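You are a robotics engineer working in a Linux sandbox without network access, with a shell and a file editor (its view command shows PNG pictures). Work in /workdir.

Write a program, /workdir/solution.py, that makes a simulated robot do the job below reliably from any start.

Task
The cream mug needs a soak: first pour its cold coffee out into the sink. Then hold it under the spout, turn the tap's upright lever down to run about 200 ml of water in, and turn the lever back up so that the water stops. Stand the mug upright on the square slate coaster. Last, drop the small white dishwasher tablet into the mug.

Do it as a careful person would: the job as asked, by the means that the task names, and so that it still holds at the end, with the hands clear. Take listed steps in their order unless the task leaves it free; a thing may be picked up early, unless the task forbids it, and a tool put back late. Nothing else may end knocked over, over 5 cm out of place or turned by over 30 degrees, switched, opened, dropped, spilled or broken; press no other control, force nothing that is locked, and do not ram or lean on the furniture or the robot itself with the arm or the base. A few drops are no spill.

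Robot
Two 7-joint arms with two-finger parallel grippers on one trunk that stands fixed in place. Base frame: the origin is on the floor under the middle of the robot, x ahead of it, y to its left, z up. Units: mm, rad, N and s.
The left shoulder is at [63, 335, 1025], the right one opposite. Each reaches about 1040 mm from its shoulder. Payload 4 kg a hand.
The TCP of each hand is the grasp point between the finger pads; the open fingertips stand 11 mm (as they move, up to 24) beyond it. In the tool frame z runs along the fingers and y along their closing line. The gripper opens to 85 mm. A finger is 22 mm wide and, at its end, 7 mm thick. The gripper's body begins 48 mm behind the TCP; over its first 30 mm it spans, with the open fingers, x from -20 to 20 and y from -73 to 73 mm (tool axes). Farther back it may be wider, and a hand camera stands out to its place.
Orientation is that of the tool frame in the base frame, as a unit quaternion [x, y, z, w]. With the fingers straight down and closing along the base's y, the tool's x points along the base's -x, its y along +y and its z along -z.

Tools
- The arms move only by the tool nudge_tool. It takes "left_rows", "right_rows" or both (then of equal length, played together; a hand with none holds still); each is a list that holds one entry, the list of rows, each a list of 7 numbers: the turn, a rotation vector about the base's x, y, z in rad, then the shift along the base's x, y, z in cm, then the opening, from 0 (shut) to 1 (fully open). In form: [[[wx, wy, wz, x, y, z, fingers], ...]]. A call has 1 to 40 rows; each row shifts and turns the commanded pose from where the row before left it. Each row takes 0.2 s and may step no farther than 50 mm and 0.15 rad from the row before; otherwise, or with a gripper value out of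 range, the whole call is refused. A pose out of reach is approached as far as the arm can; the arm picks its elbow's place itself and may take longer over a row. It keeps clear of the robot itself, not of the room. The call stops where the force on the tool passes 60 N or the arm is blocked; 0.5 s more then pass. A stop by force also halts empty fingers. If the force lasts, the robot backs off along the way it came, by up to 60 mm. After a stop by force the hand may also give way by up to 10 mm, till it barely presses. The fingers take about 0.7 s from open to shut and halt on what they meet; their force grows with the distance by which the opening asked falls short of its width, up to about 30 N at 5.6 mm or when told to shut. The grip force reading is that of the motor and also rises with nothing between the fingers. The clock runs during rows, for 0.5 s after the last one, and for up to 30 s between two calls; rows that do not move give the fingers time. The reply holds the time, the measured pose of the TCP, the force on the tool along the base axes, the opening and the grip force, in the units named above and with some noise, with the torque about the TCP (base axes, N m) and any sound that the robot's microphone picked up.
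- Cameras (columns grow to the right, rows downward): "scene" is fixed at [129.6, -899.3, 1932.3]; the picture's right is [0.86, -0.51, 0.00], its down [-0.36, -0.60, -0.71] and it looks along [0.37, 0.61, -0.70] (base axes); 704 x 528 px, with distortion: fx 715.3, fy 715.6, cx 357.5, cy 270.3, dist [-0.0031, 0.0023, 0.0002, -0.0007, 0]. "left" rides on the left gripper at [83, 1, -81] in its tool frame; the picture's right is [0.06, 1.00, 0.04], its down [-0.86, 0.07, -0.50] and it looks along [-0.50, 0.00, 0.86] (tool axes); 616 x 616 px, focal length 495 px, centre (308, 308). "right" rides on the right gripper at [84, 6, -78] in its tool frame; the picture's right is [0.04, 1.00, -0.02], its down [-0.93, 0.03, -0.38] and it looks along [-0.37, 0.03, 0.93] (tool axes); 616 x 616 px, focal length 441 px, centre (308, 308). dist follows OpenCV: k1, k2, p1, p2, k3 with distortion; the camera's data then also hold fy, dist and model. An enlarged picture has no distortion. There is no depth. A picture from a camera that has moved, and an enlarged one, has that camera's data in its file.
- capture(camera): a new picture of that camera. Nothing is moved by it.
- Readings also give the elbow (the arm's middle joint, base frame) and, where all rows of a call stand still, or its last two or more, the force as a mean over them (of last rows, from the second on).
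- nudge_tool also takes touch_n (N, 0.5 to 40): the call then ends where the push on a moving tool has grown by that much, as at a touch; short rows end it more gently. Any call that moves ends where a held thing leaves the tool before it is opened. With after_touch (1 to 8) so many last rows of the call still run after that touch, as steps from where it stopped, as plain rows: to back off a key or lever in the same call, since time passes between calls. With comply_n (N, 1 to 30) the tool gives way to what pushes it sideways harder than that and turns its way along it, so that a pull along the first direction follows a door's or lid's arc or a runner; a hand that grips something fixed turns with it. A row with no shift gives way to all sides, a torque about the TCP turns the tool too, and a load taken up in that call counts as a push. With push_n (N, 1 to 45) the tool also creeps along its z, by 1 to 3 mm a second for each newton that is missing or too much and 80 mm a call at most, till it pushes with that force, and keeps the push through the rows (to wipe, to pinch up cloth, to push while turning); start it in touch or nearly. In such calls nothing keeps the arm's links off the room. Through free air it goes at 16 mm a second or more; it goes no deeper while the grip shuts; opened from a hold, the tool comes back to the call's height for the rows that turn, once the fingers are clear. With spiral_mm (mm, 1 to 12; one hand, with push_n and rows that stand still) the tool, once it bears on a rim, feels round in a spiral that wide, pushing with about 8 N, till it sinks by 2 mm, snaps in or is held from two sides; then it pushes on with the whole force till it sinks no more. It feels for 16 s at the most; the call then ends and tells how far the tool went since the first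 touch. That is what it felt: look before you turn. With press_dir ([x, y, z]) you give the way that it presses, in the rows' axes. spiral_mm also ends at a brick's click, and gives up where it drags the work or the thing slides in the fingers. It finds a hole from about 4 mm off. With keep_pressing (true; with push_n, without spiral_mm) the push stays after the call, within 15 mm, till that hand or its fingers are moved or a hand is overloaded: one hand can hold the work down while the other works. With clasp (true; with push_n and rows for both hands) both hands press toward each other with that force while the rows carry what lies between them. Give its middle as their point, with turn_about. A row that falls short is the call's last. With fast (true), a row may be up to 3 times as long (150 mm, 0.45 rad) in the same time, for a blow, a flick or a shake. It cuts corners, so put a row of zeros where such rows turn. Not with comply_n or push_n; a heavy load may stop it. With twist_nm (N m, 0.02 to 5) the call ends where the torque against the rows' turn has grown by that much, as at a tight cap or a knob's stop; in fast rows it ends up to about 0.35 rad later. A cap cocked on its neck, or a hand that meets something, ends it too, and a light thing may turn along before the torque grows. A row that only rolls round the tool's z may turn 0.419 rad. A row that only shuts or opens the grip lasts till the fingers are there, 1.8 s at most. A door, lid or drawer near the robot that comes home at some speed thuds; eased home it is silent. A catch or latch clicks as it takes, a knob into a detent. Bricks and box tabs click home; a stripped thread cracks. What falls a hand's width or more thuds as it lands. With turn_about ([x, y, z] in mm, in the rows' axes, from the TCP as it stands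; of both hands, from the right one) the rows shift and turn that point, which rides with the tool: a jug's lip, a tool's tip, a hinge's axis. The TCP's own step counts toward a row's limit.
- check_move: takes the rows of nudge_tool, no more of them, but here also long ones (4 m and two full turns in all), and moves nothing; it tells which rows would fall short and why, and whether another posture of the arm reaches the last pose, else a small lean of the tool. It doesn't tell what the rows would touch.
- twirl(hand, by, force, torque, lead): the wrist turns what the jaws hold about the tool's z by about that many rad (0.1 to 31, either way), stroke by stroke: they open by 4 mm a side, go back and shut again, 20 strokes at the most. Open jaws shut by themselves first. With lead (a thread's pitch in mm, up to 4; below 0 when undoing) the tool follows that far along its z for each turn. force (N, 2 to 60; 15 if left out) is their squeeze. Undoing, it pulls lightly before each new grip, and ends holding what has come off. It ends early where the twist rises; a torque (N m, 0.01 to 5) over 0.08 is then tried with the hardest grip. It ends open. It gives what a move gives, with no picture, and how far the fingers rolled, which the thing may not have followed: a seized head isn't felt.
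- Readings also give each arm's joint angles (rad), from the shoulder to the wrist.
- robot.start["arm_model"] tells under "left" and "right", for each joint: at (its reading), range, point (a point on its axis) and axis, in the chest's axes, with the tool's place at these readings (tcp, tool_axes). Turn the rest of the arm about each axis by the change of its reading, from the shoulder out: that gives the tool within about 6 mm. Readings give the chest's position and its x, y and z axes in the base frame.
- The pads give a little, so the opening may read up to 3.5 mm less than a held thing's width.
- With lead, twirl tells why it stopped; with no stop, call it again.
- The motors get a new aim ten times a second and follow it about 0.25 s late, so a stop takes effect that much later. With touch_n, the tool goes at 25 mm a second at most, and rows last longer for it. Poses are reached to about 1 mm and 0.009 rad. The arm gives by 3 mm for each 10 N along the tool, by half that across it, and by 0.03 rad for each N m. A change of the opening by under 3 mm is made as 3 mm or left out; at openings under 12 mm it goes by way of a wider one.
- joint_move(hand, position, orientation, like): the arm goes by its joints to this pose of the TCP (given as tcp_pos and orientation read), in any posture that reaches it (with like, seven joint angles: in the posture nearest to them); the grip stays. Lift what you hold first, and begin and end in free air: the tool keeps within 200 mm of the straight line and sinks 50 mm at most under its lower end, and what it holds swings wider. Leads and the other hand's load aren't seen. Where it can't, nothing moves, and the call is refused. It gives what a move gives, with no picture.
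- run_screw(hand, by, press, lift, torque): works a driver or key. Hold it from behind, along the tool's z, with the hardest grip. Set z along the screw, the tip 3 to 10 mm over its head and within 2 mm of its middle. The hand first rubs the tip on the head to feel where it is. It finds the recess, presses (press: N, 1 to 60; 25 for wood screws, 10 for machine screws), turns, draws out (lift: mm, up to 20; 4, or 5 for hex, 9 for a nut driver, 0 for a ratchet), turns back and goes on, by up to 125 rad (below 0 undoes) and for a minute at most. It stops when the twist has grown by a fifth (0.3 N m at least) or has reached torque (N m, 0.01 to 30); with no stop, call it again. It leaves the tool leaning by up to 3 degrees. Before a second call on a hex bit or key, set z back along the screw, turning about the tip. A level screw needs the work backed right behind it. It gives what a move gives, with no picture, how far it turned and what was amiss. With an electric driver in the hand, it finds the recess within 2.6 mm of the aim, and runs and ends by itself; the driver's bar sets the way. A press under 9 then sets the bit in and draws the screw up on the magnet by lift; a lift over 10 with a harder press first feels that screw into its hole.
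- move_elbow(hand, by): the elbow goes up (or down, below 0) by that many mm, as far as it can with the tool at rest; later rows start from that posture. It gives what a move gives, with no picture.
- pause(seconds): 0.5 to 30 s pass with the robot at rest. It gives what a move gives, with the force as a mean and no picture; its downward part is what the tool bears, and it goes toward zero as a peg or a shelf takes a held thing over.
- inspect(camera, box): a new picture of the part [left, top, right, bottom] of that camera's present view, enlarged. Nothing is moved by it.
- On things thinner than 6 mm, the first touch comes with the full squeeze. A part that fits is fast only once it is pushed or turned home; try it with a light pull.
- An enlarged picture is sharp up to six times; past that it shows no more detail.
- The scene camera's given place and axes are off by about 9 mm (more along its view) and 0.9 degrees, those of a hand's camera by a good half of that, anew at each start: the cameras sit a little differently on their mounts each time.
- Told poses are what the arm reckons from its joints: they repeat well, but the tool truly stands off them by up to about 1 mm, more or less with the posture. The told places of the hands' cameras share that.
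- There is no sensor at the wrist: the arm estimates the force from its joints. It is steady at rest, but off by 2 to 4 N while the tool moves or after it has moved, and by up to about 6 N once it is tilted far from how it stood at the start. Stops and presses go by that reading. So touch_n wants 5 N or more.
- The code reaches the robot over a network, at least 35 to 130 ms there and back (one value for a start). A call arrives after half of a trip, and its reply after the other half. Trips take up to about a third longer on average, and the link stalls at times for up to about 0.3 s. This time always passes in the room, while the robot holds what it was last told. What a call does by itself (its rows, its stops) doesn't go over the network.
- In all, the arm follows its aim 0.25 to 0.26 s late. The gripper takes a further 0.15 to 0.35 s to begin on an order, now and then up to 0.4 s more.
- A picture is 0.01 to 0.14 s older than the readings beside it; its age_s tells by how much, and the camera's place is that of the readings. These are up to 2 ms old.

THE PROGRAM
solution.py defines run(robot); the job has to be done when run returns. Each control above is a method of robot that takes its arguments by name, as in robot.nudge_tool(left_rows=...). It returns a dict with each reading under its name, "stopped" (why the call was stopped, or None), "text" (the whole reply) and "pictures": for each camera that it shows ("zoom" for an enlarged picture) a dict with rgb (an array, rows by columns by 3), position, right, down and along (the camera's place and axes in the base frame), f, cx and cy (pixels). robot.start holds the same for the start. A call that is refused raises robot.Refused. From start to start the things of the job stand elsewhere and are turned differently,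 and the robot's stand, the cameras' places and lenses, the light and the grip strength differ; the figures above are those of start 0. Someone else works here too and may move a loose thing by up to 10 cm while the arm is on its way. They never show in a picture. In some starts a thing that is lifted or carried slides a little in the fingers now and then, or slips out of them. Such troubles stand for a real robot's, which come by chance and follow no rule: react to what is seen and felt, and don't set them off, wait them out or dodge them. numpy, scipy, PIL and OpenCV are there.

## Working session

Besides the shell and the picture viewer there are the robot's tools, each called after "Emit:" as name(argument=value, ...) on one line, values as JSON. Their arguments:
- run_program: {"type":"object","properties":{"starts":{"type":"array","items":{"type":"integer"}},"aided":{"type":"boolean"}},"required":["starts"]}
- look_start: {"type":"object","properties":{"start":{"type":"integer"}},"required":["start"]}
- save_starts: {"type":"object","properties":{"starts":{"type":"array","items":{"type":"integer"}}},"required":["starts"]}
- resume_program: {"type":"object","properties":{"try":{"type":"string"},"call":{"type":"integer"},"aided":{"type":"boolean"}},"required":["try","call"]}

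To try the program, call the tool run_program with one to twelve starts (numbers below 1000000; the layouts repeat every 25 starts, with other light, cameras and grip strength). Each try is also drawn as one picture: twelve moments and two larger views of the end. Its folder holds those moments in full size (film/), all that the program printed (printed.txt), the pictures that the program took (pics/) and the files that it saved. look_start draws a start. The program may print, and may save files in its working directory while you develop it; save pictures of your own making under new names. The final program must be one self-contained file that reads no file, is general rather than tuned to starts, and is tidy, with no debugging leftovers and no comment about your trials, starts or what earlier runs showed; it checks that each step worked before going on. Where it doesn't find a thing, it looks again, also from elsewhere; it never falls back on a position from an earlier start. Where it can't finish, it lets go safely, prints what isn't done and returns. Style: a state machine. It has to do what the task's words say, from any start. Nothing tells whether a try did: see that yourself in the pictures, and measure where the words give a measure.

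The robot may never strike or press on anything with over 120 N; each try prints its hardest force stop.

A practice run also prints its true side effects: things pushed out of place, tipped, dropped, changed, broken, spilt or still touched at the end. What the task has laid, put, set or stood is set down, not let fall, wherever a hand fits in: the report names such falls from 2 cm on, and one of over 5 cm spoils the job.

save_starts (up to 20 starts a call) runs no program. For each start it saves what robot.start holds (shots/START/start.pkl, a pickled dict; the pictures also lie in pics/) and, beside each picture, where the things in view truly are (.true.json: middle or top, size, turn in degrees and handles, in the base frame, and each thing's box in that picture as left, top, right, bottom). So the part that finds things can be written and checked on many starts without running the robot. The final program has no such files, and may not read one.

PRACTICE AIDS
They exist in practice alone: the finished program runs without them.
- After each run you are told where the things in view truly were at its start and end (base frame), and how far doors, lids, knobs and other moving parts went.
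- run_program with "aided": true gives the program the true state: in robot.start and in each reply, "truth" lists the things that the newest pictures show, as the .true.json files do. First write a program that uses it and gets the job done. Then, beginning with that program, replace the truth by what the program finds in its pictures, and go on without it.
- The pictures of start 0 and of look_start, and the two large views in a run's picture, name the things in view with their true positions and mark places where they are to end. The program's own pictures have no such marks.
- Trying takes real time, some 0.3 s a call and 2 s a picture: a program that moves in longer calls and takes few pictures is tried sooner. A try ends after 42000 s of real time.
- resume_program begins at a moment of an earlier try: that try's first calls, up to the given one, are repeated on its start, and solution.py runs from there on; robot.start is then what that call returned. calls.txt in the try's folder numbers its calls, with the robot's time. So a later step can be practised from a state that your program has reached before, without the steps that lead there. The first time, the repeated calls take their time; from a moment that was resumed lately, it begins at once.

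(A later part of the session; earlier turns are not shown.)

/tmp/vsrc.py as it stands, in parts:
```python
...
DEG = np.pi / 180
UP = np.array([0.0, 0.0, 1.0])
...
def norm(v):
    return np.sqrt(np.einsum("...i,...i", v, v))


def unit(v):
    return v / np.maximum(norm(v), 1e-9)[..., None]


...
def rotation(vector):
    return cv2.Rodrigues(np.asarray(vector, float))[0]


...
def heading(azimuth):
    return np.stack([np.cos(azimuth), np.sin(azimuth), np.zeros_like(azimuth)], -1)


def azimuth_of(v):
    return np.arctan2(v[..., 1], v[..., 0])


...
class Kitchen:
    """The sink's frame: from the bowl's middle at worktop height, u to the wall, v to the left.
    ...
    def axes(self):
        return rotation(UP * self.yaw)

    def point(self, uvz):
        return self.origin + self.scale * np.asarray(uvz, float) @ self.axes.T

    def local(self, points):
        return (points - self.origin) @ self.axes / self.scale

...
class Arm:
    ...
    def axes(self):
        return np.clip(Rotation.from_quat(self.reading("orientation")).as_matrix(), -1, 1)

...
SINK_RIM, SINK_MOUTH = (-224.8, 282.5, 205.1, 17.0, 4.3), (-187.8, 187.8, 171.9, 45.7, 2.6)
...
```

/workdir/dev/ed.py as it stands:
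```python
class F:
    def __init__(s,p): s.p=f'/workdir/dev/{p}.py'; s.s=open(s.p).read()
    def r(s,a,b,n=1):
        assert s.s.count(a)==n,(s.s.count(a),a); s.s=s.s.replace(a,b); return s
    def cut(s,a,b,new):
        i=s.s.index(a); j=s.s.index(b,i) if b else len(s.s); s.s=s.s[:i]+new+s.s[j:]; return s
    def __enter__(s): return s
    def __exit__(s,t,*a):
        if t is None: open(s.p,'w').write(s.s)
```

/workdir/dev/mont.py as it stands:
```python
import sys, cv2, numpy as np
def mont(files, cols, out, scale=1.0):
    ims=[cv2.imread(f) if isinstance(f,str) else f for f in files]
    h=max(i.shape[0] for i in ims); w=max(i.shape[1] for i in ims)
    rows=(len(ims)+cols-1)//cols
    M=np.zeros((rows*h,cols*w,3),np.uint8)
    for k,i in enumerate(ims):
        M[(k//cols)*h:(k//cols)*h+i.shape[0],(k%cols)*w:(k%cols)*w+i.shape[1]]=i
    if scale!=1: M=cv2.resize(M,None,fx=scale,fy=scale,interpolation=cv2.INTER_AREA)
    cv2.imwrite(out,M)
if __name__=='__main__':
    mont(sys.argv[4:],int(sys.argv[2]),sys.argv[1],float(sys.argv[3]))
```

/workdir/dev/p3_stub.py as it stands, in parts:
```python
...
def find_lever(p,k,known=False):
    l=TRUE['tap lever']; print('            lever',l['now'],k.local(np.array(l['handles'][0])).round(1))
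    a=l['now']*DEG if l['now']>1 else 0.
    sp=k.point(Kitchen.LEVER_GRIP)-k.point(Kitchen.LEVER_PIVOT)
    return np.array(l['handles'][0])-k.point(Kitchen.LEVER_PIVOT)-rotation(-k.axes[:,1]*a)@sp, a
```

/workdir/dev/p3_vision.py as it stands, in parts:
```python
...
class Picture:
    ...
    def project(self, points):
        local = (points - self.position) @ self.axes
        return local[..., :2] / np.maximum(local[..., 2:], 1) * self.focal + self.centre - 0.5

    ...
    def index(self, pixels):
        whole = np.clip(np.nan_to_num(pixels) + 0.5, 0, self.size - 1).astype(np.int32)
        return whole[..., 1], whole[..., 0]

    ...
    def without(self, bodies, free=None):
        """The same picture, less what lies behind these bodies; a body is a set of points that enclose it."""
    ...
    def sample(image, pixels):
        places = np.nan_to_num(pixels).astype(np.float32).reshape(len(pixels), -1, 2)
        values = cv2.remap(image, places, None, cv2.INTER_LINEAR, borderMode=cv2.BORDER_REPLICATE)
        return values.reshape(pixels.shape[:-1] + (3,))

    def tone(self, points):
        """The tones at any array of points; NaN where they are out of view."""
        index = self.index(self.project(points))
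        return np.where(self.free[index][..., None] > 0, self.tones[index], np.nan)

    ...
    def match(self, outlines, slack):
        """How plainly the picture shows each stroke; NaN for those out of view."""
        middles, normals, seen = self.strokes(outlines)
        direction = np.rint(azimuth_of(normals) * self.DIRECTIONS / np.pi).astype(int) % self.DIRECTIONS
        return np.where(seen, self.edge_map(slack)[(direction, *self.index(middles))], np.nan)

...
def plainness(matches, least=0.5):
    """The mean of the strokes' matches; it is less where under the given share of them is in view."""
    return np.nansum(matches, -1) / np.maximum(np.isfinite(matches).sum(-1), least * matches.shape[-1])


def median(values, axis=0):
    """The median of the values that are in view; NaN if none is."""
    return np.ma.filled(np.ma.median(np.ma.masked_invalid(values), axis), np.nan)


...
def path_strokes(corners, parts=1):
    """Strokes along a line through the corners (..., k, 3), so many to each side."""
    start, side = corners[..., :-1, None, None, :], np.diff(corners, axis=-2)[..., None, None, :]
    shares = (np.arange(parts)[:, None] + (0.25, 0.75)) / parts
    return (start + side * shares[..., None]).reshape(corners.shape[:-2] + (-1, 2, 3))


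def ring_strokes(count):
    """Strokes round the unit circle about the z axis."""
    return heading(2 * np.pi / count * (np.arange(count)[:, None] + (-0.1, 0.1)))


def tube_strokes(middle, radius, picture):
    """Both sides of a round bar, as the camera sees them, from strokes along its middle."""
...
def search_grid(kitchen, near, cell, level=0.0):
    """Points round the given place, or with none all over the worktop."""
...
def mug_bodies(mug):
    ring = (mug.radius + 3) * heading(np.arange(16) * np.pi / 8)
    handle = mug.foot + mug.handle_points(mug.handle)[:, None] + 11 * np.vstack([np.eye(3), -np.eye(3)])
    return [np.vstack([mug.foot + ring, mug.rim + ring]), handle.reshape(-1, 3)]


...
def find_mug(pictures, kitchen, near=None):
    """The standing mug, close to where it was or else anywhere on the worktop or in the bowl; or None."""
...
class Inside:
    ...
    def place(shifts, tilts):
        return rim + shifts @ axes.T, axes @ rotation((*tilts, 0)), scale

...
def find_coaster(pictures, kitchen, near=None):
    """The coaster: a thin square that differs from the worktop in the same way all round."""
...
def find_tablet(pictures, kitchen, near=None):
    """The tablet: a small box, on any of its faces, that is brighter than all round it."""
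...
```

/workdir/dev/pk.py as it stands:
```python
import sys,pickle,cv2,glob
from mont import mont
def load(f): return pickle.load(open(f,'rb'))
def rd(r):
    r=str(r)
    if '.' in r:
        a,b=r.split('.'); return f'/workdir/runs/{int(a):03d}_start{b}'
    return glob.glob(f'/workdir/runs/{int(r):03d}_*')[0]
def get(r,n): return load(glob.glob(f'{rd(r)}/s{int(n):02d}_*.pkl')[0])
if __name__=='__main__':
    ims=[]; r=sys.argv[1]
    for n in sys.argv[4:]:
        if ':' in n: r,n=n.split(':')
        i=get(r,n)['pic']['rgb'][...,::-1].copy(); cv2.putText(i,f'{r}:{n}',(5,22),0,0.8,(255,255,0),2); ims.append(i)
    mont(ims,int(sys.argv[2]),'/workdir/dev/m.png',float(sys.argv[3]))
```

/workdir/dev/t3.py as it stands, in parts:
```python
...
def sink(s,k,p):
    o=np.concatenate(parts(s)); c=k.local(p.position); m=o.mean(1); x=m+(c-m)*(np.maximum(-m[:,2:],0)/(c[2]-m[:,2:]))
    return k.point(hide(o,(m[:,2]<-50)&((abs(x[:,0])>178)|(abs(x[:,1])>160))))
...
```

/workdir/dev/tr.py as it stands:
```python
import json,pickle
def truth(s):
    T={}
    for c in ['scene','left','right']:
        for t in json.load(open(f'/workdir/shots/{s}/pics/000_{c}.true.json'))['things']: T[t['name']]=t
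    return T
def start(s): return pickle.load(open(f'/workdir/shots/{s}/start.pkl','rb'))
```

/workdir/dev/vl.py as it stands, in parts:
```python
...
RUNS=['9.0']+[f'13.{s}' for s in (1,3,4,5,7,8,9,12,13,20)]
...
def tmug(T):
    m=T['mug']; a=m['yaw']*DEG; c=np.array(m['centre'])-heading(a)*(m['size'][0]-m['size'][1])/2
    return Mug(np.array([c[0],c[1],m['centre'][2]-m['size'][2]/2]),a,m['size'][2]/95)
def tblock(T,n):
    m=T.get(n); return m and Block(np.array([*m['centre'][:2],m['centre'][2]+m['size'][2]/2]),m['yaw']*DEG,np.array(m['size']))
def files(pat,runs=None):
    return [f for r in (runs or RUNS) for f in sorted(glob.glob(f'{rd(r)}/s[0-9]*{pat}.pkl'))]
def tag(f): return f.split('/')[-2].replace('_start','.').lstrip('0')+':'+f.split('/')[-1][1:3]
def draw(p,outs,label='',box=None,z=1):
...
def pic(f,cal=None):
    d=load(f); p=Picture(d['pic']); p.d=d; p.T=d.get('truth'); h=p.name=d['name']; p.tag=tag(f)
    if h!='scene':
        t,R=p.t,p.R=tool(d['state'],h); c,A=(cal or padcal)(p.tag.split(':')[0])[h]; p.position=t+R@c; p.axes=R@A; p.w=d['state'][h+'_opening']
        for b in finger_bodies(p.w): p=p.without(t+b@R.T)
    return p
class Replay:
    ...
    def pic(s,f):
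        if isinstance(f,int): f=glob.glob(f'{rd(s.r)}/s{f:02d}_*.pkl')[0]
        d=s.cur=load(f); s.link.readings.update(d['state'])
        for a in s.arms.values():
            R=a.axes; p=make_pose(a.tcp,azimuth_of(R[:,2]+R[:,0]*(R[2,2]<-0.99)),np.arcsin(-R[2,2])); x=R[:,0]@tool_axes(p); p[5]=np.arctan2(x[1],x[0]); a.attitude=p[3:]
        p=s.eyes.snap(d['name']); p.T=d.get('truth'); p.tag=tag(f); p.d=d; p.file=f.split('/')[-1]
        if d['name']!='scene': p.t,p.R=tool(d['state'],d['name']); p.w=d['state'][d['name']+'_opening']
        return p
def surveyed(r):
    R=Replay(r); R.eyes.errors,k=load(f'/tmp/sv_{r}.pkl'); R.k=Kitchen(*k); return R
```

View /workdir/dev/m.png

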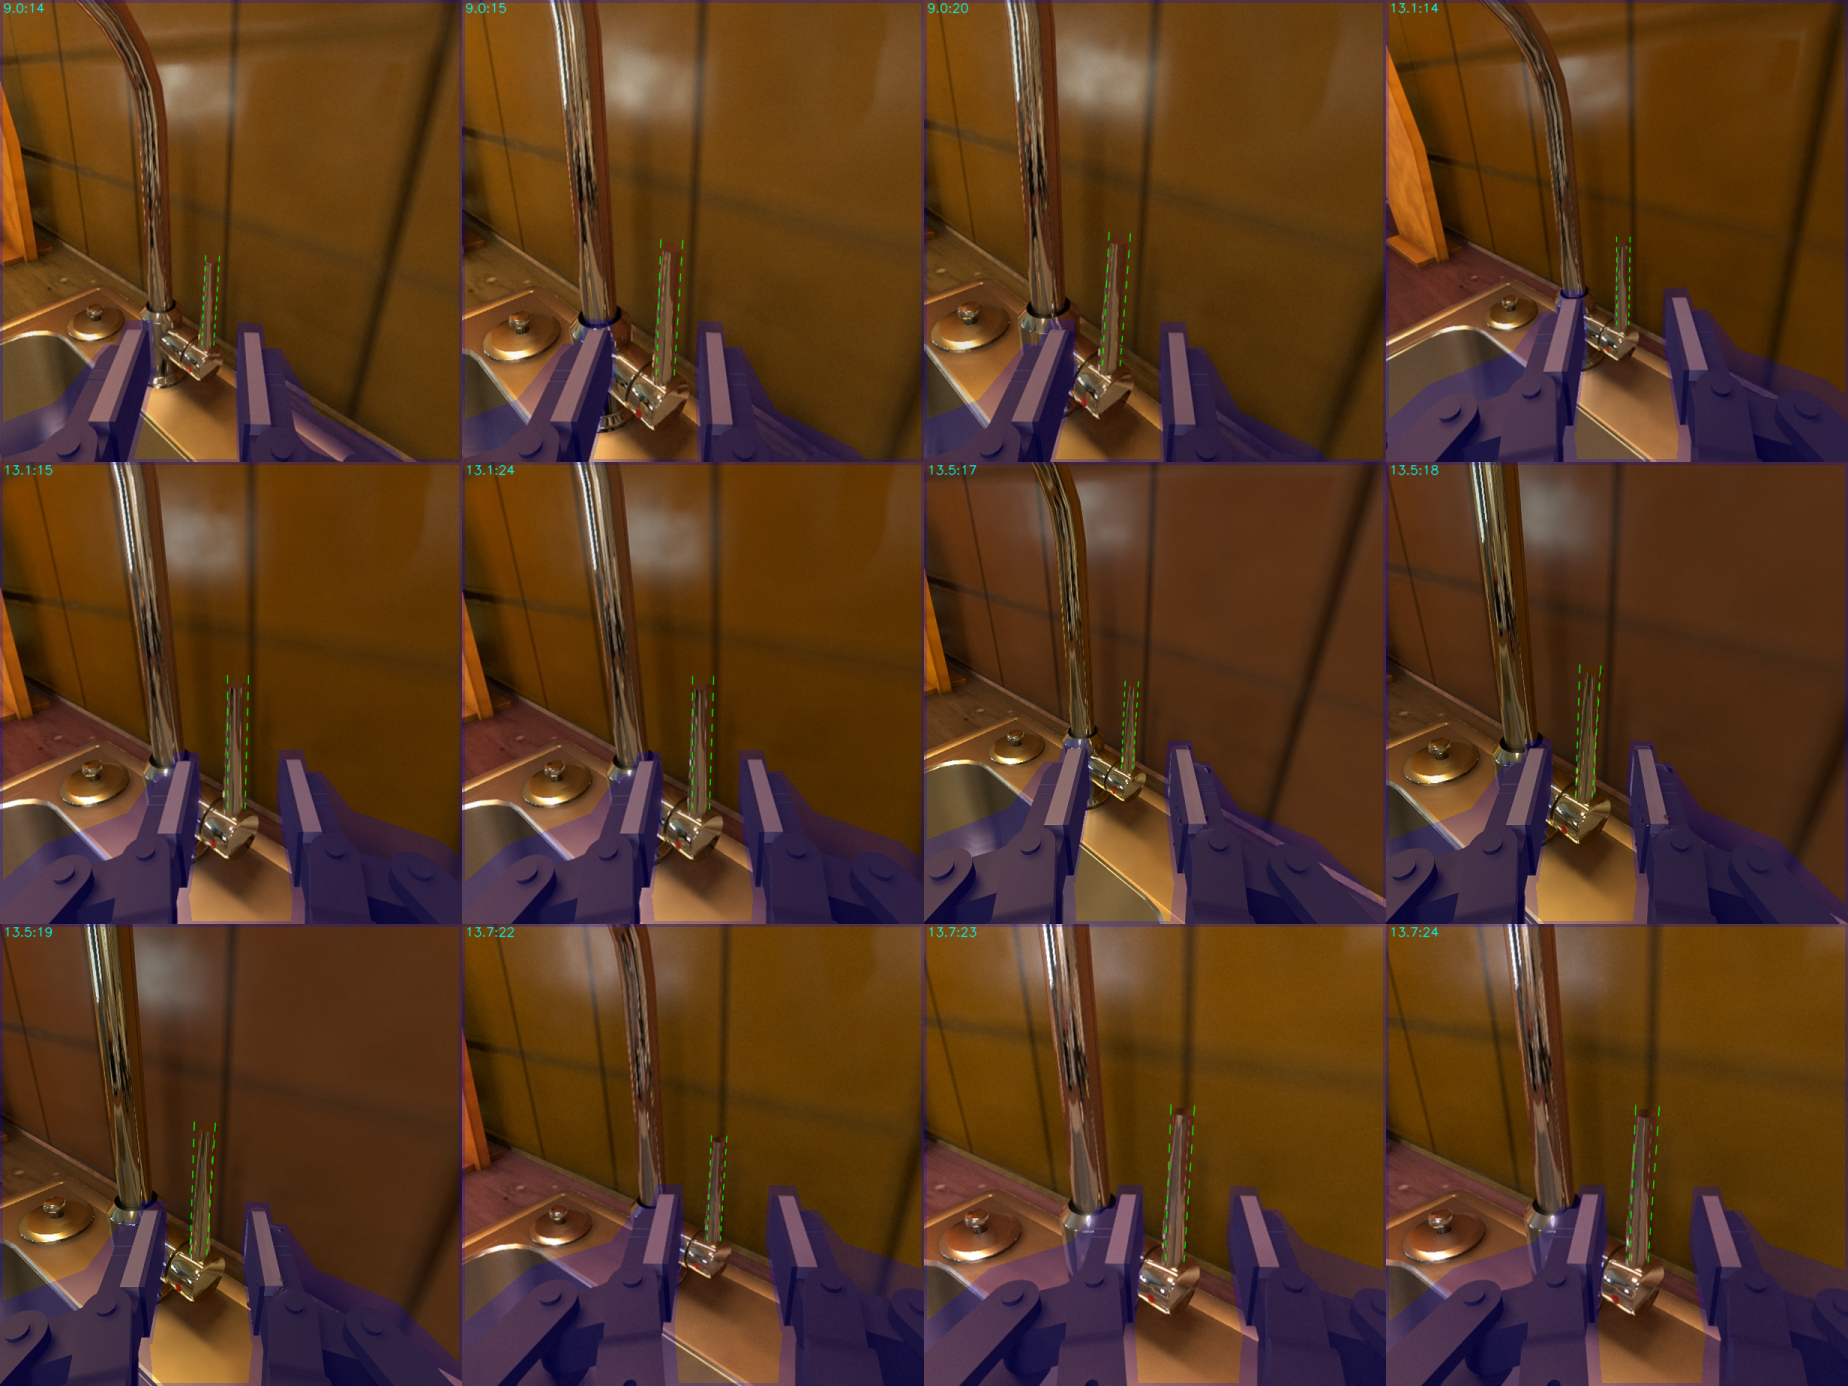

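```bash
cd /workdir/dev && grep -rl " ml" ../runs --include=*.txt --include=*.json | head -20; cat > v5.py <<'E'
from vl import *
for r in ('9.0','13.1','13.3','13.4','13.8','13.20'):
    s=r
    for f in files('',[r])[:36]:
        if 'fill' in f or f.endswith('_x.pkl'):
            d=load(f); st=d['state']; s+=f" |{f.split('/')[-1][1:3]} {st['time_s']:.1f} {st['left_wrist_force'][2]:.1f} z{st['left_tcp_pos'][2]%100:.1f}"
    print(s)
E
python3 v5.py; grep -n "ml" ../runs/00*/printed.txt | head -20
```

```text
../runs/013_start12/printed.txt
../runs/013_start4/printed.txt
../runs/013_start20/printed.txt
../runs/013_start7/printed.txt
../runs/009_start0/printed.txt
../runs/013_start8/printed.txt
../runs/013_start9/printed.txt
../runs/013_start5/printed.txt
../runs/013_start1/printed.txt
9.0 |14 98.7 -4.8 z10.0 |15 100.6 -4.8 z9.9 |16 106.4 -4.6 z9.9 |17 118.5 -6.1 z9.4 |18 118.5 -6.1 z9.4 |19 128.9 -7.4 z9.2 |20 133.2 -7.4 z9.1 |24 183.9 -4.7 z9.7 |25 185.8 -4.7 z9.8 |26 191.4 -4.7 z9.7 |27 204.8 -7.0 z8.8 |28 208.8 -7.0 z8.7 |32 259.6 -4.2 z10.7 |33 261.5 -4.1 z10.7 |34 267.1 -4.1 z10.5 |35 281.1 -5.9 z9.4 |36 285.0 -5.9 z9.7
13.1 |14 93.4 -0.5 z8.3 |15 95.3 -1.4 z8.2 |16 100.8 -1.4 z8.2 |17 103.2 -1.7 z7.6 |18 104.0 -2.2 z7.6 |19 104.9 -2.3 z7.6 |20 105.7 -2.3 z7.5 |21 106.5 -2.6 z7.5 |22 107.4 -2.9 z7.4 |23 112.1 -4.2 z7.9 |24 115.1 -3.3 z7.7 |25 115.1 -3.3 z7.7
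13.3 |14 90.9 -7.3 z33.3 |15 92.7 -7.4 z33.4 |16 98.6 -7.5 z33.2 |17 101.2 -7.2 z32.6 |18 102.0 -7.4 z32.6 |19 102.8 -7.5 z32.6 |20 103.6 -7.8 z32.5 |21 104.5 -7.7 z32.5 |22 105.3 -8.1 z32.4 |25 134.1 -10.2 z32.7 |26 136.1 -9.9 z32.7 |27 141.7 -10.1 z32.6 |28 144.1 -10.1 z31.9 |29 144.9 -10.3 z31.9 |30 145.7 -10.5 z31.9 |31 146.6 -10.7 z31.8 |32 147.4 -10.8 z31.6 |33 148.2 -11.1 z31.5 |36 180.2 -11.7 z33.4
13.4 |20 183.8 -1.4 z1.4 |21 185.8 -0.9 z1.5 |22 191.6 -1.1 z1.3 |23 193.8 -1.3 z1.0 |24 194.6 -1.5 z1.0 |25 195.5 -1.3 z0.9 |26 196.3 -1.5 z0.9 |27 197.2 -1.8 z0.8 |28 198.0 -2.3 z0.8 |29 202.9 -3.0 z1.0 |30 206.8 -3.0 z1.2 |31 206.8 -3.0 z1.2
13.8 |20 134.0 1.3 z14.9 |21 135.9 1.3 z14.9 |22 141.7 0.8 z14.9 |23 144.0 1.5 z14.2 |24 144.9 1.3 z14.2 |25 145.9 1.1 z14.1 |26 146.8 1.0 z14.1 |27 147.7 0.7 z14.0 |28 148.6 0.5 z13.9 |29 152.9 0.0 z14.4 |30 156.8 -0.5 z14.6 |31 156.8 -0.5 z14.6
13.20 |14 93.8 -1.8 z15.7 |15 95.6 -1.9 z15.8 |16 101.0 -1.9 z15.6 |17 103.4 -2.5 z15.2 |18 104.2 -2.7 z15.3 |19 105.0 -2.9 z15.2 |20 105.8 -3.0 z15.2 |21 106.6 -3.1 z15.1 |22 107.4 -3.4 z15.1 |23 112.2 -4.3 z15.0 |24 115.2 -4.4 z15.0 |25 115.2 -4.4 z15.0
../runs/009_start0/printed.txt:27:          the mug holds 155 ml
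../runs/009_start0/printed.txt:36:          the mug holds 284 ml
../runs/009_start0/printed.txt:57:          the mug holds 232 ml
../runs/009_start0/printed.txt:79:          the mug holds 188 ml
```

```bash
cd /workdir/dev && cat >> p3_vision.py <<'E'
def find_lever(pictures, kitchen, doubt=6.0):
    """The lever's shift from where the kitchen has it and its angle, or None. Chrome shows streaks along the rod."""
    offsets, angles = np.linspace(-doubt, doubt, 25), np.arange(-3, 50, 0.5) * DEG
    across, pivot = unit(pictures[-1].axes[:, 0] * (1, 1, 0)), kitchen.point(Kitchen.LEVER_PIVOT)
    rod = path_strokes(kitchen.point(Kitchen.LEVER_ROD) - pivot, 20)
    rods = pivot + np.array([rod @ rotation(-angle * kitchen.axes[:, 1]).T for angle in angles])
    rods = rods + offsets[:, None, None, None, None] * across
    inner, outer = (np.mean([plainness(p.match(tube_strokes(rods, radius, p), 2)) for p in pictures for radius in radii], 0)
                    for radii in ((1, 3, 4, 5), (7, 8, 9)))
    scores = inner - 0.7 * outer - 0.002 * offsets[:, None] ** 2
    i, j = np.unravel_index(np.argmax(scores), scores.shape)
    pictures[0].dbg = (offsets[i], angles[j] / DEG, round(scores.max(), 2), round(scores[:, 26:].max(), 2))
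    if angles[j] < 2.2 * DEG:
        j = np.argmin(np.abs(angles))
        i = np.argmax(scores[:, j])
    return (offsets[i] * across, angles[j]) if scores.max() > 0.2 else None


E
cat > e1.py <<'E'
from ed import *
with F('p1_base') as f:
    f.r("    FIXED_BOXES = (","    LEVER_ROD = ((233.0, -62.3, 76.0), (233.0, -65.7, 158.0))\n    FIXED_BOXES = (")
    f.r("34.8, 95.0, 5.0","34.8, 95.0, 5.5")
with F('p3_vision') as f:
    f.r("max(scores) > 0.03","max(scores) > 0.07")
E
python3 e1.py; cat > t9.py <<'E'
from vl import *
for r in RUNS:
    R=surveyed(r); k=R.k; s=r; ps=[]
    for f in files('_lever',[r]):
        p=R.pic(f); L=p.T['tap lever']
        if 'leave' in f:
            o=find_lever([p],replace(k,origin=k.origin+sh),0.3); s+=f' L{p.dbg[1]:.1f}/{L["now"]:.1f} {p.dbg[2]}'
        else:
            ps.append(p)
            if len(ps)==2:
                sh,a=find_lever(ps,k); e=k.point(Kitchen.LEVER_GRIP)+sh-L['handles'][0]
                s+=f' |{p.tag[-2:]} {" ".join(str(round(float(x),2)) for x in ps[0].dbg)} e{e@p.R}'; ps=[]
    print(s[:420])
E
python3 t9.py
```

```text
9.0 |15 -1.5 0.5 0.47 0.33 e[-1.  -2.5  1.5] L-0.5/0.0 0.53 |25 -1.5 0.5 0.47 0.3 e[-1.  -2.5  1.5] L-0.5/0.0 0.51 |33 -1.5 0.5 0.48 0.32 e[-1.  -2.5  1.5] L-1.0/0.1 0.55
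13.1 |15 -1.5 1.0 0.48 0.32 e[-0.2 -3.4 -1. ] L-0.5/0.0 0.51
13.3 |15 0.5 0.5 0.54 0.37 e[-0.2 -1.8 -1. ] L-1.0/0.0 0.58 |26 0.0 0.0 0.55 0.36 e[-0.2 -1.8 -1.1] L-0.5/0.0 0.59 |37 0.0 0.0 0.56 0.35 e[-0.2 -1.8 -1.1] |46 0.0 0.0 0.55 0.35 e[-0.2 -1.8 -1.1] L0.0/0.0 0.57 |50 0.0 -0.5 0.54 0.34 e[-0.2 -1.8 -1.1] L-1.0/-0.0 0.6 |62 0.0 0.0 0.55 0.34 e[-0.2 -1.8 -1.1] L0.0/-0.0 0.58 |74 0.0 -0.5 0.53 0.34 e[-0.2 -1.8 -1. ] L-0.5/-0.0 0.58 |86 -0.5 -1.0 0.55 0.37 e[-0.2 -1.8 -1.1] L
13.4 |21 0.0 0.0 0.44 0.29 e[-0.9 -1.2  0.1] L0.0/0.8 0.47
13.5 |18 -0.5 -1.5 0.5 0.32 e[-1.8 -1.7  0.3] L0.0/0.0 0.54 |22 -0.5 -1.5 0.49 0.3 e[-1.8 -2.2  0.4] L-0.5/0.4 0.54
13.7 |23 -0.5 0.0 0.43 0.32 e[-1.1 -2.2 -1.2] L1.0/1.3 0.48 |26 0.0 2.0 0.42 0.32 e[-1.1 -2.5  0.9] L-1.0/0.5 0.48 |29 0.5 3.5 0.45 0.37 e[-1.1 -1.3 -0.4] L3.5/0.8 0.49
13.8 |21 -2.0 1.0 0.56 0.44 e[-0.4 -1.4  0.4] L1.0/0.1 0.57
13.9 |17 -1.0 -1.0 0.43 0.3 e[-0.4 -2.7  0.6] L0.0/0.8 0.44 |21 1.5 -0.5 0.42 0.29 e[-0.4  0.1  1.6] L1.0/2.1 0.44 |24 0.5 0.0 0.4 0.3 e[-0.4  0.5  2.9] L-2.0/1.2 0.47 |27 0.0 -2.0 0.42 0.32 e[-0.4  1.1  1.7] L-1.0/0.9 0.46 |30 -0.5 -3.0 0.43 0.32 e[-0.4  0.1  1.6] L0.5/2.5 0.44 |33 0.0 -0.5 0.42 0.32 e[-0.4  0.5  2.9] L-2.0/1.0 0.45 |36 1.0 -0.5 0.42 0.31 e[-0.4 -0.4  1.6] L-1.0/0.2 0.47
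13.12 |17 0.5 -2.0 0.47 0.23 e[ 0.7 -1.   1.3] L-1.0/0.0 0.49 |21 0.5 -2.0 0.48 0.26 e[ 0.7 -1.   1.3] L-0.5/0.0 0.48
13.13
13.20 |15 0.0 -1.0 0.56 0.27 e[ 0.6 -2.1 -1.9] L0.5/1.0 0.6
```

```bash
cd /workdir/dev && cat > e1.py <<'E'
from ed import *
with F('p3_vision') as f:
    f.s=f.s[:f.s.index("def find_lever(")]+'''# The lever

def lever_rods(kitchen, angles):
    """Strokes along the middle of the lever's rod, for each of these angles."""
    pivot = kitchen.point(Kitchen.LEVER_PIVOT)
    rod = path_strokes(kitchen.point(Kitchen.LEVER_ROD) - pivot, 24)
    return pivot + np.array([rod @ rotation(-angle * kitchen.axes[:, 1]).T for angle in angles])


def find_lever(pictures, kitchen, most_angle):
    """The lever's shift from where the kitchen has it and its angle, or None. Chrome shows streaks along the rod."""
    offsets, angles = np.linspace(-6, 6, 25), np.arange(0, most_angle + 1e-6, DEG / 2)
    shifts = np.outer(offsets, pictures[-1].axes[:, 0])
    rods = lever_rods(kitchen, angles) + shifts[:, None, None, None]
    inner, outer = (np.mean([plainness(p.match(tube_strokes(rods, radius, p), 2)) for p in pictures for radius in radii], 0)
                    for radii in ((1, 3, 4, 5), (7, 8, 9)))
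    scores = inner - 0.7 * outer - 0.002 * offsets[:, None] ** 2
    i, j = np.unravel_index(np.argmax(scores), scores.shape)
    return (shifts[i], angles[j]) if scores.max() > 0.22 else None


def lever_turn(before, after, kitchen):
    """By how much the lever has turned between two pictures from about the same place."""
    def pattern(picture, angles):
        points = lever_rods(kitchen, angles)[..., None, :] + np.outer(np.linspace(-8, 8, 49), picture.axes[:, 0])
        tones = picture.sample(picture.tones, picture.project(points))
        return unit((tones - tones.mean(-2, keepdims=True)).reshape(len(angles), -1))

    angles = np.arange(-2, 30, 0.1) * DEG
    after.dbg = (pattern(after, angles) @ pattern(before, [0.0])[0]).max()
    return angles[np.argmax(pattern(after, angles) @ pattern(before, [0.0])[0])]


'''
E
python3 e1.py; cat > t9.py <<'E'
from vl import *
for r in RUNS:
    R=surveyed(r); k=R.k; s=r; ps=[]; b=None
    for f in files('_lever',[r])[:21]:
        p=R.pic(f); L=p.T['tap lever']
        if 'leave' in f:
            a=lever_turn(b,p,replace(k,origin=k.origin+sh)); s+=f' L{a/DEG:.1f}/{L["now"]:.1f} {p.dbg:.2f}'
        else:
            ps.append(p)
            if len(ps)==2:
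                sh,a=find_lever(ps,k,0); b=b or p; ps=[]; s+=f' |{sh@p.R[:,1]:.1f}'
    print(s[:420])
E
python3 t9.py; cat > v6.py <<'E'
from vl import *
ims=[]
for r in ('13.1','13.5','13.9','13.13'):
    R=surveyed(r)
    for n in (5,6,7): p=R.pic(n); ims.append(draw(p,[],p.tag))
mont(ims,3,'m.png',0.75)
E
python3 v6.py
```

```text
9.0 |-2.0 L0.5/0.0 0.97 |-2.0 L0.3/0.0 0.97 |-2.0 L0.1/0.1 0.89
13.1 |-2.5 L-0.1/0.0 0.96
13.3 |0.0 L0.1/0.0 0.98 |0.0 L0.4/0.0 0.97 |0.0 |0.0 L0.5/0.0 0.97 |0.0 L0.2/-0.0 0.97 |0.0 L0.4/-0.0 0.97 |0.0 L0.7/-0.0 0.96
13.4 |0.0 L0.5/0.8 0.91
13.5 |0.5 L0.2/0.0 0.93 |1.0 L0.3/0.4 0.96
13.7 |-0.5 L1.1/1.3 0.97 |-1.5 L0.0/0.5 0.98 |-1.0 L1.6/0.8 0.95
13.8 |-2.5 L0.5/0.1 0.97
13.9 |0.0 L0.6/0.8 0.90 |2.0 L-1.5/2.1 0.78 |1.0 L-2.0/1.2 0.76 |1.5 L-2.0/0.9 0.75 |2.0 L-1.1/2.5 0.76 |0.5 L-2.0/1.0 0.78 |1.5 L-2.0/0.2 0.65
13.12 |1.5 L0.2/0.0 0.94 |2.0 L0.4/0.0 0.93
13.13
13.20 |1.0 L1.0/1.0 0.96
```

View /workdir/dev/m.png

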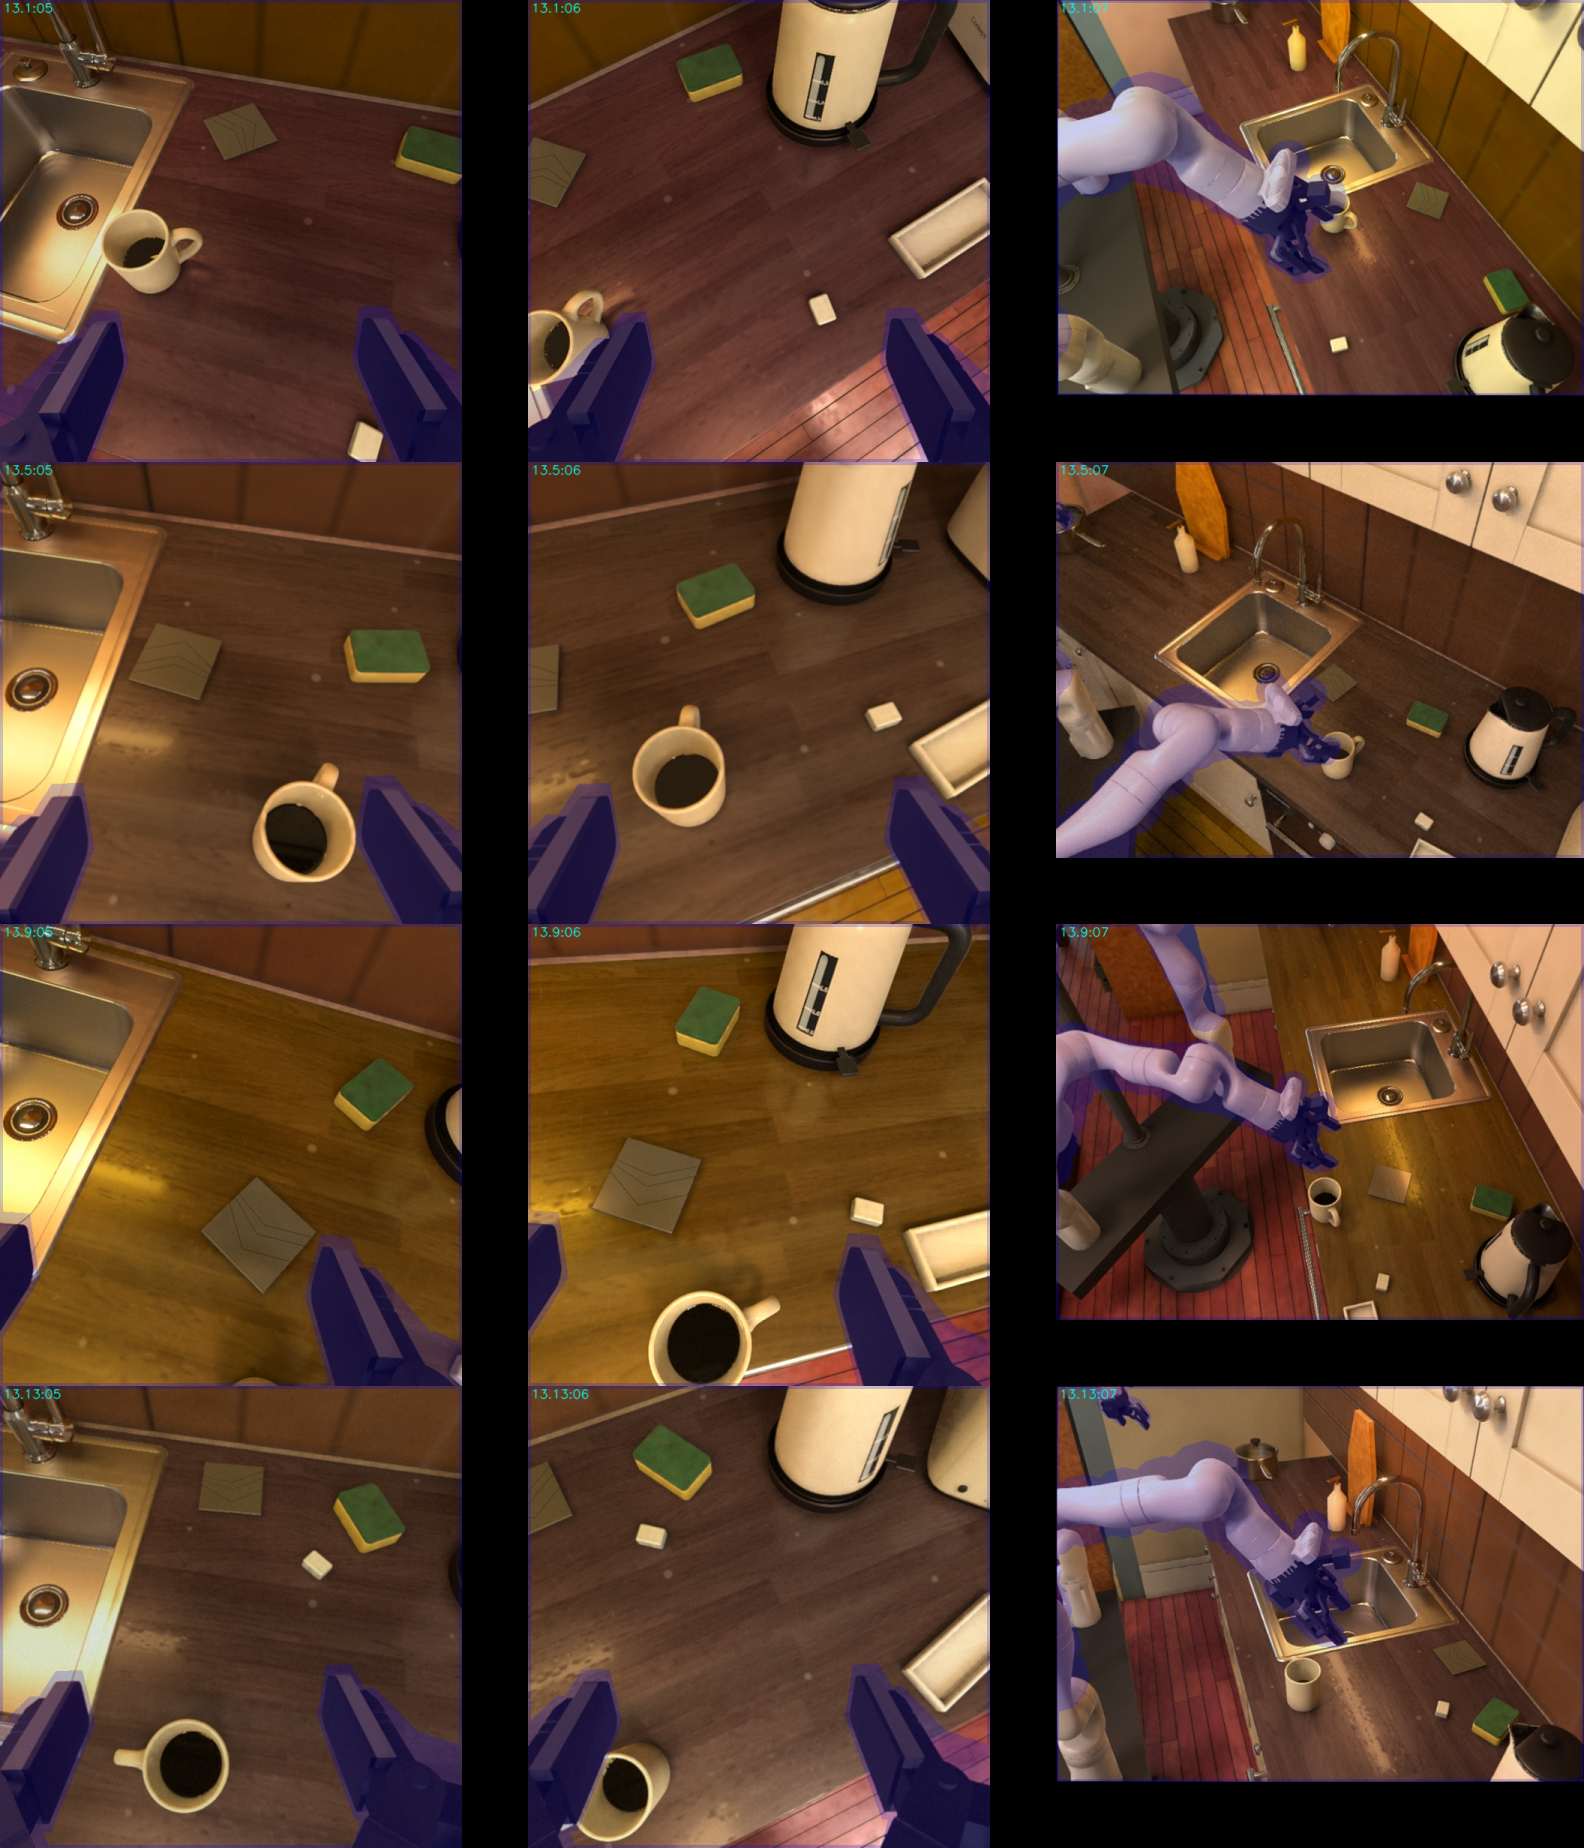

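```bash
cd /workdir/dev && cat > e1.py <<'E'
from ed import *
with F('p3_vision') as f:
    f.r("    after.dbg = (pattern(after, angles) @ pattern(before, [0.0])[0]).max()\n","")
    f.r("    picture.dbg = scores\n","")
    f.r("# The lever\n",'''def post_bodies(posts, kitchen):
    rings = [top + radius * heading(np.arange(16) * np.pi / 8) for top, radius in posts]
    return [np.vstack([ring, ring * (1, 1, 0) + kitchen.top * UP]) for ring in rings]


def find_kettle(pictures, kitchen):
    """The middle of the kettle's top, or None: a pale body on a black round base."""
    feet = search_grid(kitchen, None, 8)[..., None, :]
    scores = 0
    for picture in pictures:
        ring = heading(azimuth_of(picture.position - feet) + np.linspace(-1.2, 1.2, 13))
        worktop, base, body = (picture.tone(feet + kitchen.scale * (radius * ring + height * UP))[..., 0]
                               for radius, height in ((102, 0), (88, 14), (80, 50)))
        scores = scores + np.nan_to_num(np.minimum(np.clip(body - base, -1, 1), 3 * (worktop - base) + 0.3) - 0.4).mean(-1)
    index = np.unravel_index(np.argmax(scores), scores.shape)
    pictures[0].dbg = scores.max(), scores[norm(feet - feet[index])[..., 0] > 150].max()
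    return feet[index][0] + 225 * UP if scores[index] > 0.3 else None


def find_clutter(pictures, kitchen):
    """Posts that cover the kettle and whatever else that is pale or green lies beside the sink."""
    kettle = find_kettle(pictures, kitchen)
    posts = [] if kettle is None else [(kettle, 122.0)]
    cell = 5
    grid, odd = search_grid(kitchen, None, cell, 20.0), []
    for picture in pictures:
        tones = picture.without(post_bodies([(top, 96) for top, _ in posts], kitchen)).tone(grid)
        odd.append(np.maximum(tones[..., 0] - median(tones[..., 0], None) - 0.55, -0.1 - tones[..., 1]))
    covered = (np.fmin.reduce(odd) > 0) & (np.abs(kitchen.local(grid)[..., 1]) > SINK_RIM[2] + 40)
    depth = cell * ndimage.distance_transform_edt(np.pad(ndimage.binary_closing(covered, iterations=2), 1))[1:-1, 1:-1]
    while depth.max() > 22 and len(posts) < 12:
        index = np.unravel_index(np.argmax(depth), depth.shape)
        posts.append((grid[index] + 12 * UP, depth[index] + 14))
        depth[norm(grid - grid[index]) < 1.3 * depth[index]] = 0
    return posts


# The lever
''')
E
python3 e1.py; cat > t6.py <<'E'
from vl import *
from multiprocessing import Pool
cv2.setNumThreads(1)
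def one(r):
    R=surveyed(r); k=R.k; ps=[R.pic(n) for n in (5,6,7)]; T=ps[2].T; t=time.time()
    m=find_mug(ps,k); t1=time.time(); q=[p.without(mug_bodies(m)) for p in ps]; cl=find_clutter(q,k); t2=time.time(); kd=q[0].dbg
    q=[p.without(post_bodies([(a,b-14) for a,b in cl],k)) for p in q]; c=find_coaster(q,k); t3=time.time(); tb=find_tablet(q,k)
    print(r,'mug',m.foot-tmug(T).foot,m.dbg,'kettle',np.array(kd)*10,len(cl),'\n    coaster',c.top-tblock(T,'slate coaster').top,c.dbg,'tablet',tb and (tb.top-tblock(T,'dishwasher tablet').top,tb.dbg),np.diff([t,t1,t2,t3,time.time()]))
    return draw(ps[1],[np.concatenate([a+b*ring_strokes(60) for a,b in cl])],r)
with Pool(2) as P: mont(P.map(one,RUNS),4,'m.png',0.7)
E
python3 t6.py
```

```text
9.0 mug [ 0.5  0.9 -2.7] [(30, 0.74), (3, 0.49), (0, 0.02)] kettle [9.2 0.2] 7 
    coaster [ 1.2  0.9 -2.1] [(24, 0.87), (8, 0.85), (-1, 0.3)] tablet (array([ 0.3,  0.1, -2.1]), [(48, 0.83, 0.79, 16), (18, 0.64, 0.51, 26), (18, 0.64, 0.51, 26)]) [2.6 0.3 4.6 2.7]
13.1 mug [ 1.3  0.6 -1.7] [(44, 0.78), (7, 0.48), (5, 0.51)] kettle [5.2 0. ] 8 
    coaster [ 1.  -2.  -0.9] [(36, 0.98), (5, 0.54), (4, 0.56)] tablet (array([-2.1, -0.6, -1.1]), [(52, 0.82, 1.03, 16), (20, 0.65, 1.03, 25), (19, 0.62, 0.65, 25)]) [2.8 0.3 4.1 2.4]
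13.8 mug [ 0.5  1.3 -0.9] [(49, 0.78), (0, 0.0), (0, 0.0)] kettle [5.6 0. ] 6 
    coaster [-0.2 -1.7 -2.3] [(35, 0.98), (0, 0.34), (-11, 0.42)] tablet (array([-0.6, -0.5, -2.2]), [(50, 0.85, 0.95, 16), (23, 0.7, 0.95, 26), (11, 0.7, 0.82, 16)]) [2.6 0.3 4.2 2.6]
13.9 mug [ 0.4  0.1 -0.6] [(40, 0.79), (0, 0.04), (-5, 0.44)] kettle [8.  0.4] 7 
    coaster [-0.6  0.9 -1.2] [(40, 1.0), (5, 0.43), (-14, 0.37)] tablet (array([107.1, 307.7,   9.4]), [(14, 0.55, 0.55, 27), (12, 0.57, 0.55, 37), (10, 0.65, 0.94, 16)]) [2.6 0.3 3.9 2.4]
13.20 mug [ 0.1  0.6 -0. ] [(44, 0.77), (2, 0.15), (0, 0.46)] kettle [5.8 1.5] 8 
    coaster [ 0.3 -0.6  0.1] [(38, 1.0), (9, 0.7), (1, 0.15)] tablet (array([ 0.4, -1.1, -0.2]), [(40, 0.75, 1.03, 16), (7, 0.56, 0.59, 35), (7, 0.56, 0.59, 35)]) [2.5 0.3 3.8 2.4]
13.3 mug [ 0.5  0.7 -2. ] [(40, 0.76), (3, 0.27), (2, 0.35)] kettle [5.5 0.3] 6 
    coaster [-0.3 -0.4 -0.5] [(40, 1.0), (0, 0.67)] tablet (array([-1.1,  0.7, -0.3]), [(41, 0.83, 0.99, 16), (19, 0.62, 0.57, 26), (19, 0.62, 0.57, 26)]) [2.7 0.3 4.4 2.4]
13.4 mug [-0.1  0.7 -1.9] [(68, 0.87), (3, 0.54), (-8, 0.08)] kettle [10.6  0.2] 5 
    coaster [-0.  -0.1 -2.4] [(38, 1.0), (2, 0.43), (-1, 0.38)] tablet (array([ 0.2,  0. , -1.7]), [(48, 0.81, 0.91, 16), (15, 0.7, 0.67, 16), (15, 0.7, 0.67, 16)]) [2.5 0.3 3.6 2.2]
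13.5 mug [1.  1.  0.7] [(79, 0.91), (10, 0.61), (0, 0.02)] kettle [11.3  0.5] 7 
    coaster [-1.   1.7 -2.1] [(29, 0.99), (1, 0.22), (-5, 0.48)] tablet (array([ 0.2,  0.3, -2. ]), [(36, 0.8, 1.07, 16), (18, 0.64, 0.68, 26), (18, 0.64, 0.68, 26)]) [2.9 0.3 4.3 2.2]
13.7 mug [-1.  -0.4  1.3] [(52, 0.83), (0, 0.03), (0, 0.0)] kettle [5.3 0.1] 6 
    coaster [-1.1  1.2 -1.6] [(29, 0.96), (1, 0.24), (-3, 0.49)] tablet (array([-1.1, -0.2, -1.5]), [(17, 0.68, 0.71, 16), (8, 0.41, 0.39, 37), (8, 0.41, 0.39, 37)]) [2.6 0.3 3.9 2.4]
13.12 mug [0.7 0.8 1.6] [(61, 0.86), (-7, 0.07), (-7, 0.07)] kettle [10.6  1.1] 4 
    coaster [ 1.   1.8 -0.6] [(42, 1.0), (-1, 0.48), (-2, 0.17)] tablet (array([ 1.4,  2.7, -0.2]), [(17, 0.73, 0.98, 16), (10, 0.49, 0.64, 27), (10, 0.49, 0.64, 27)]) [2.4 0.3 3.8 2.4]
13.13 mug [-0.6  2.1  3.6] [(57, 0.83), (1, 0.23), (1, 0.24)] kettle [5.7 1.5] 7 
    coaster [-1.   1.8 -0.5] [(33, 1.0), (-10, 0.33)] tablet (array([-0.6,  1.8, -0.7]), [(41, 0.75, 1.07, 16), (5, 0.5, 1.07, 26), (5, 0.5, 0.56, 36)]) [2.6 0.2 3.8 2. ]
```

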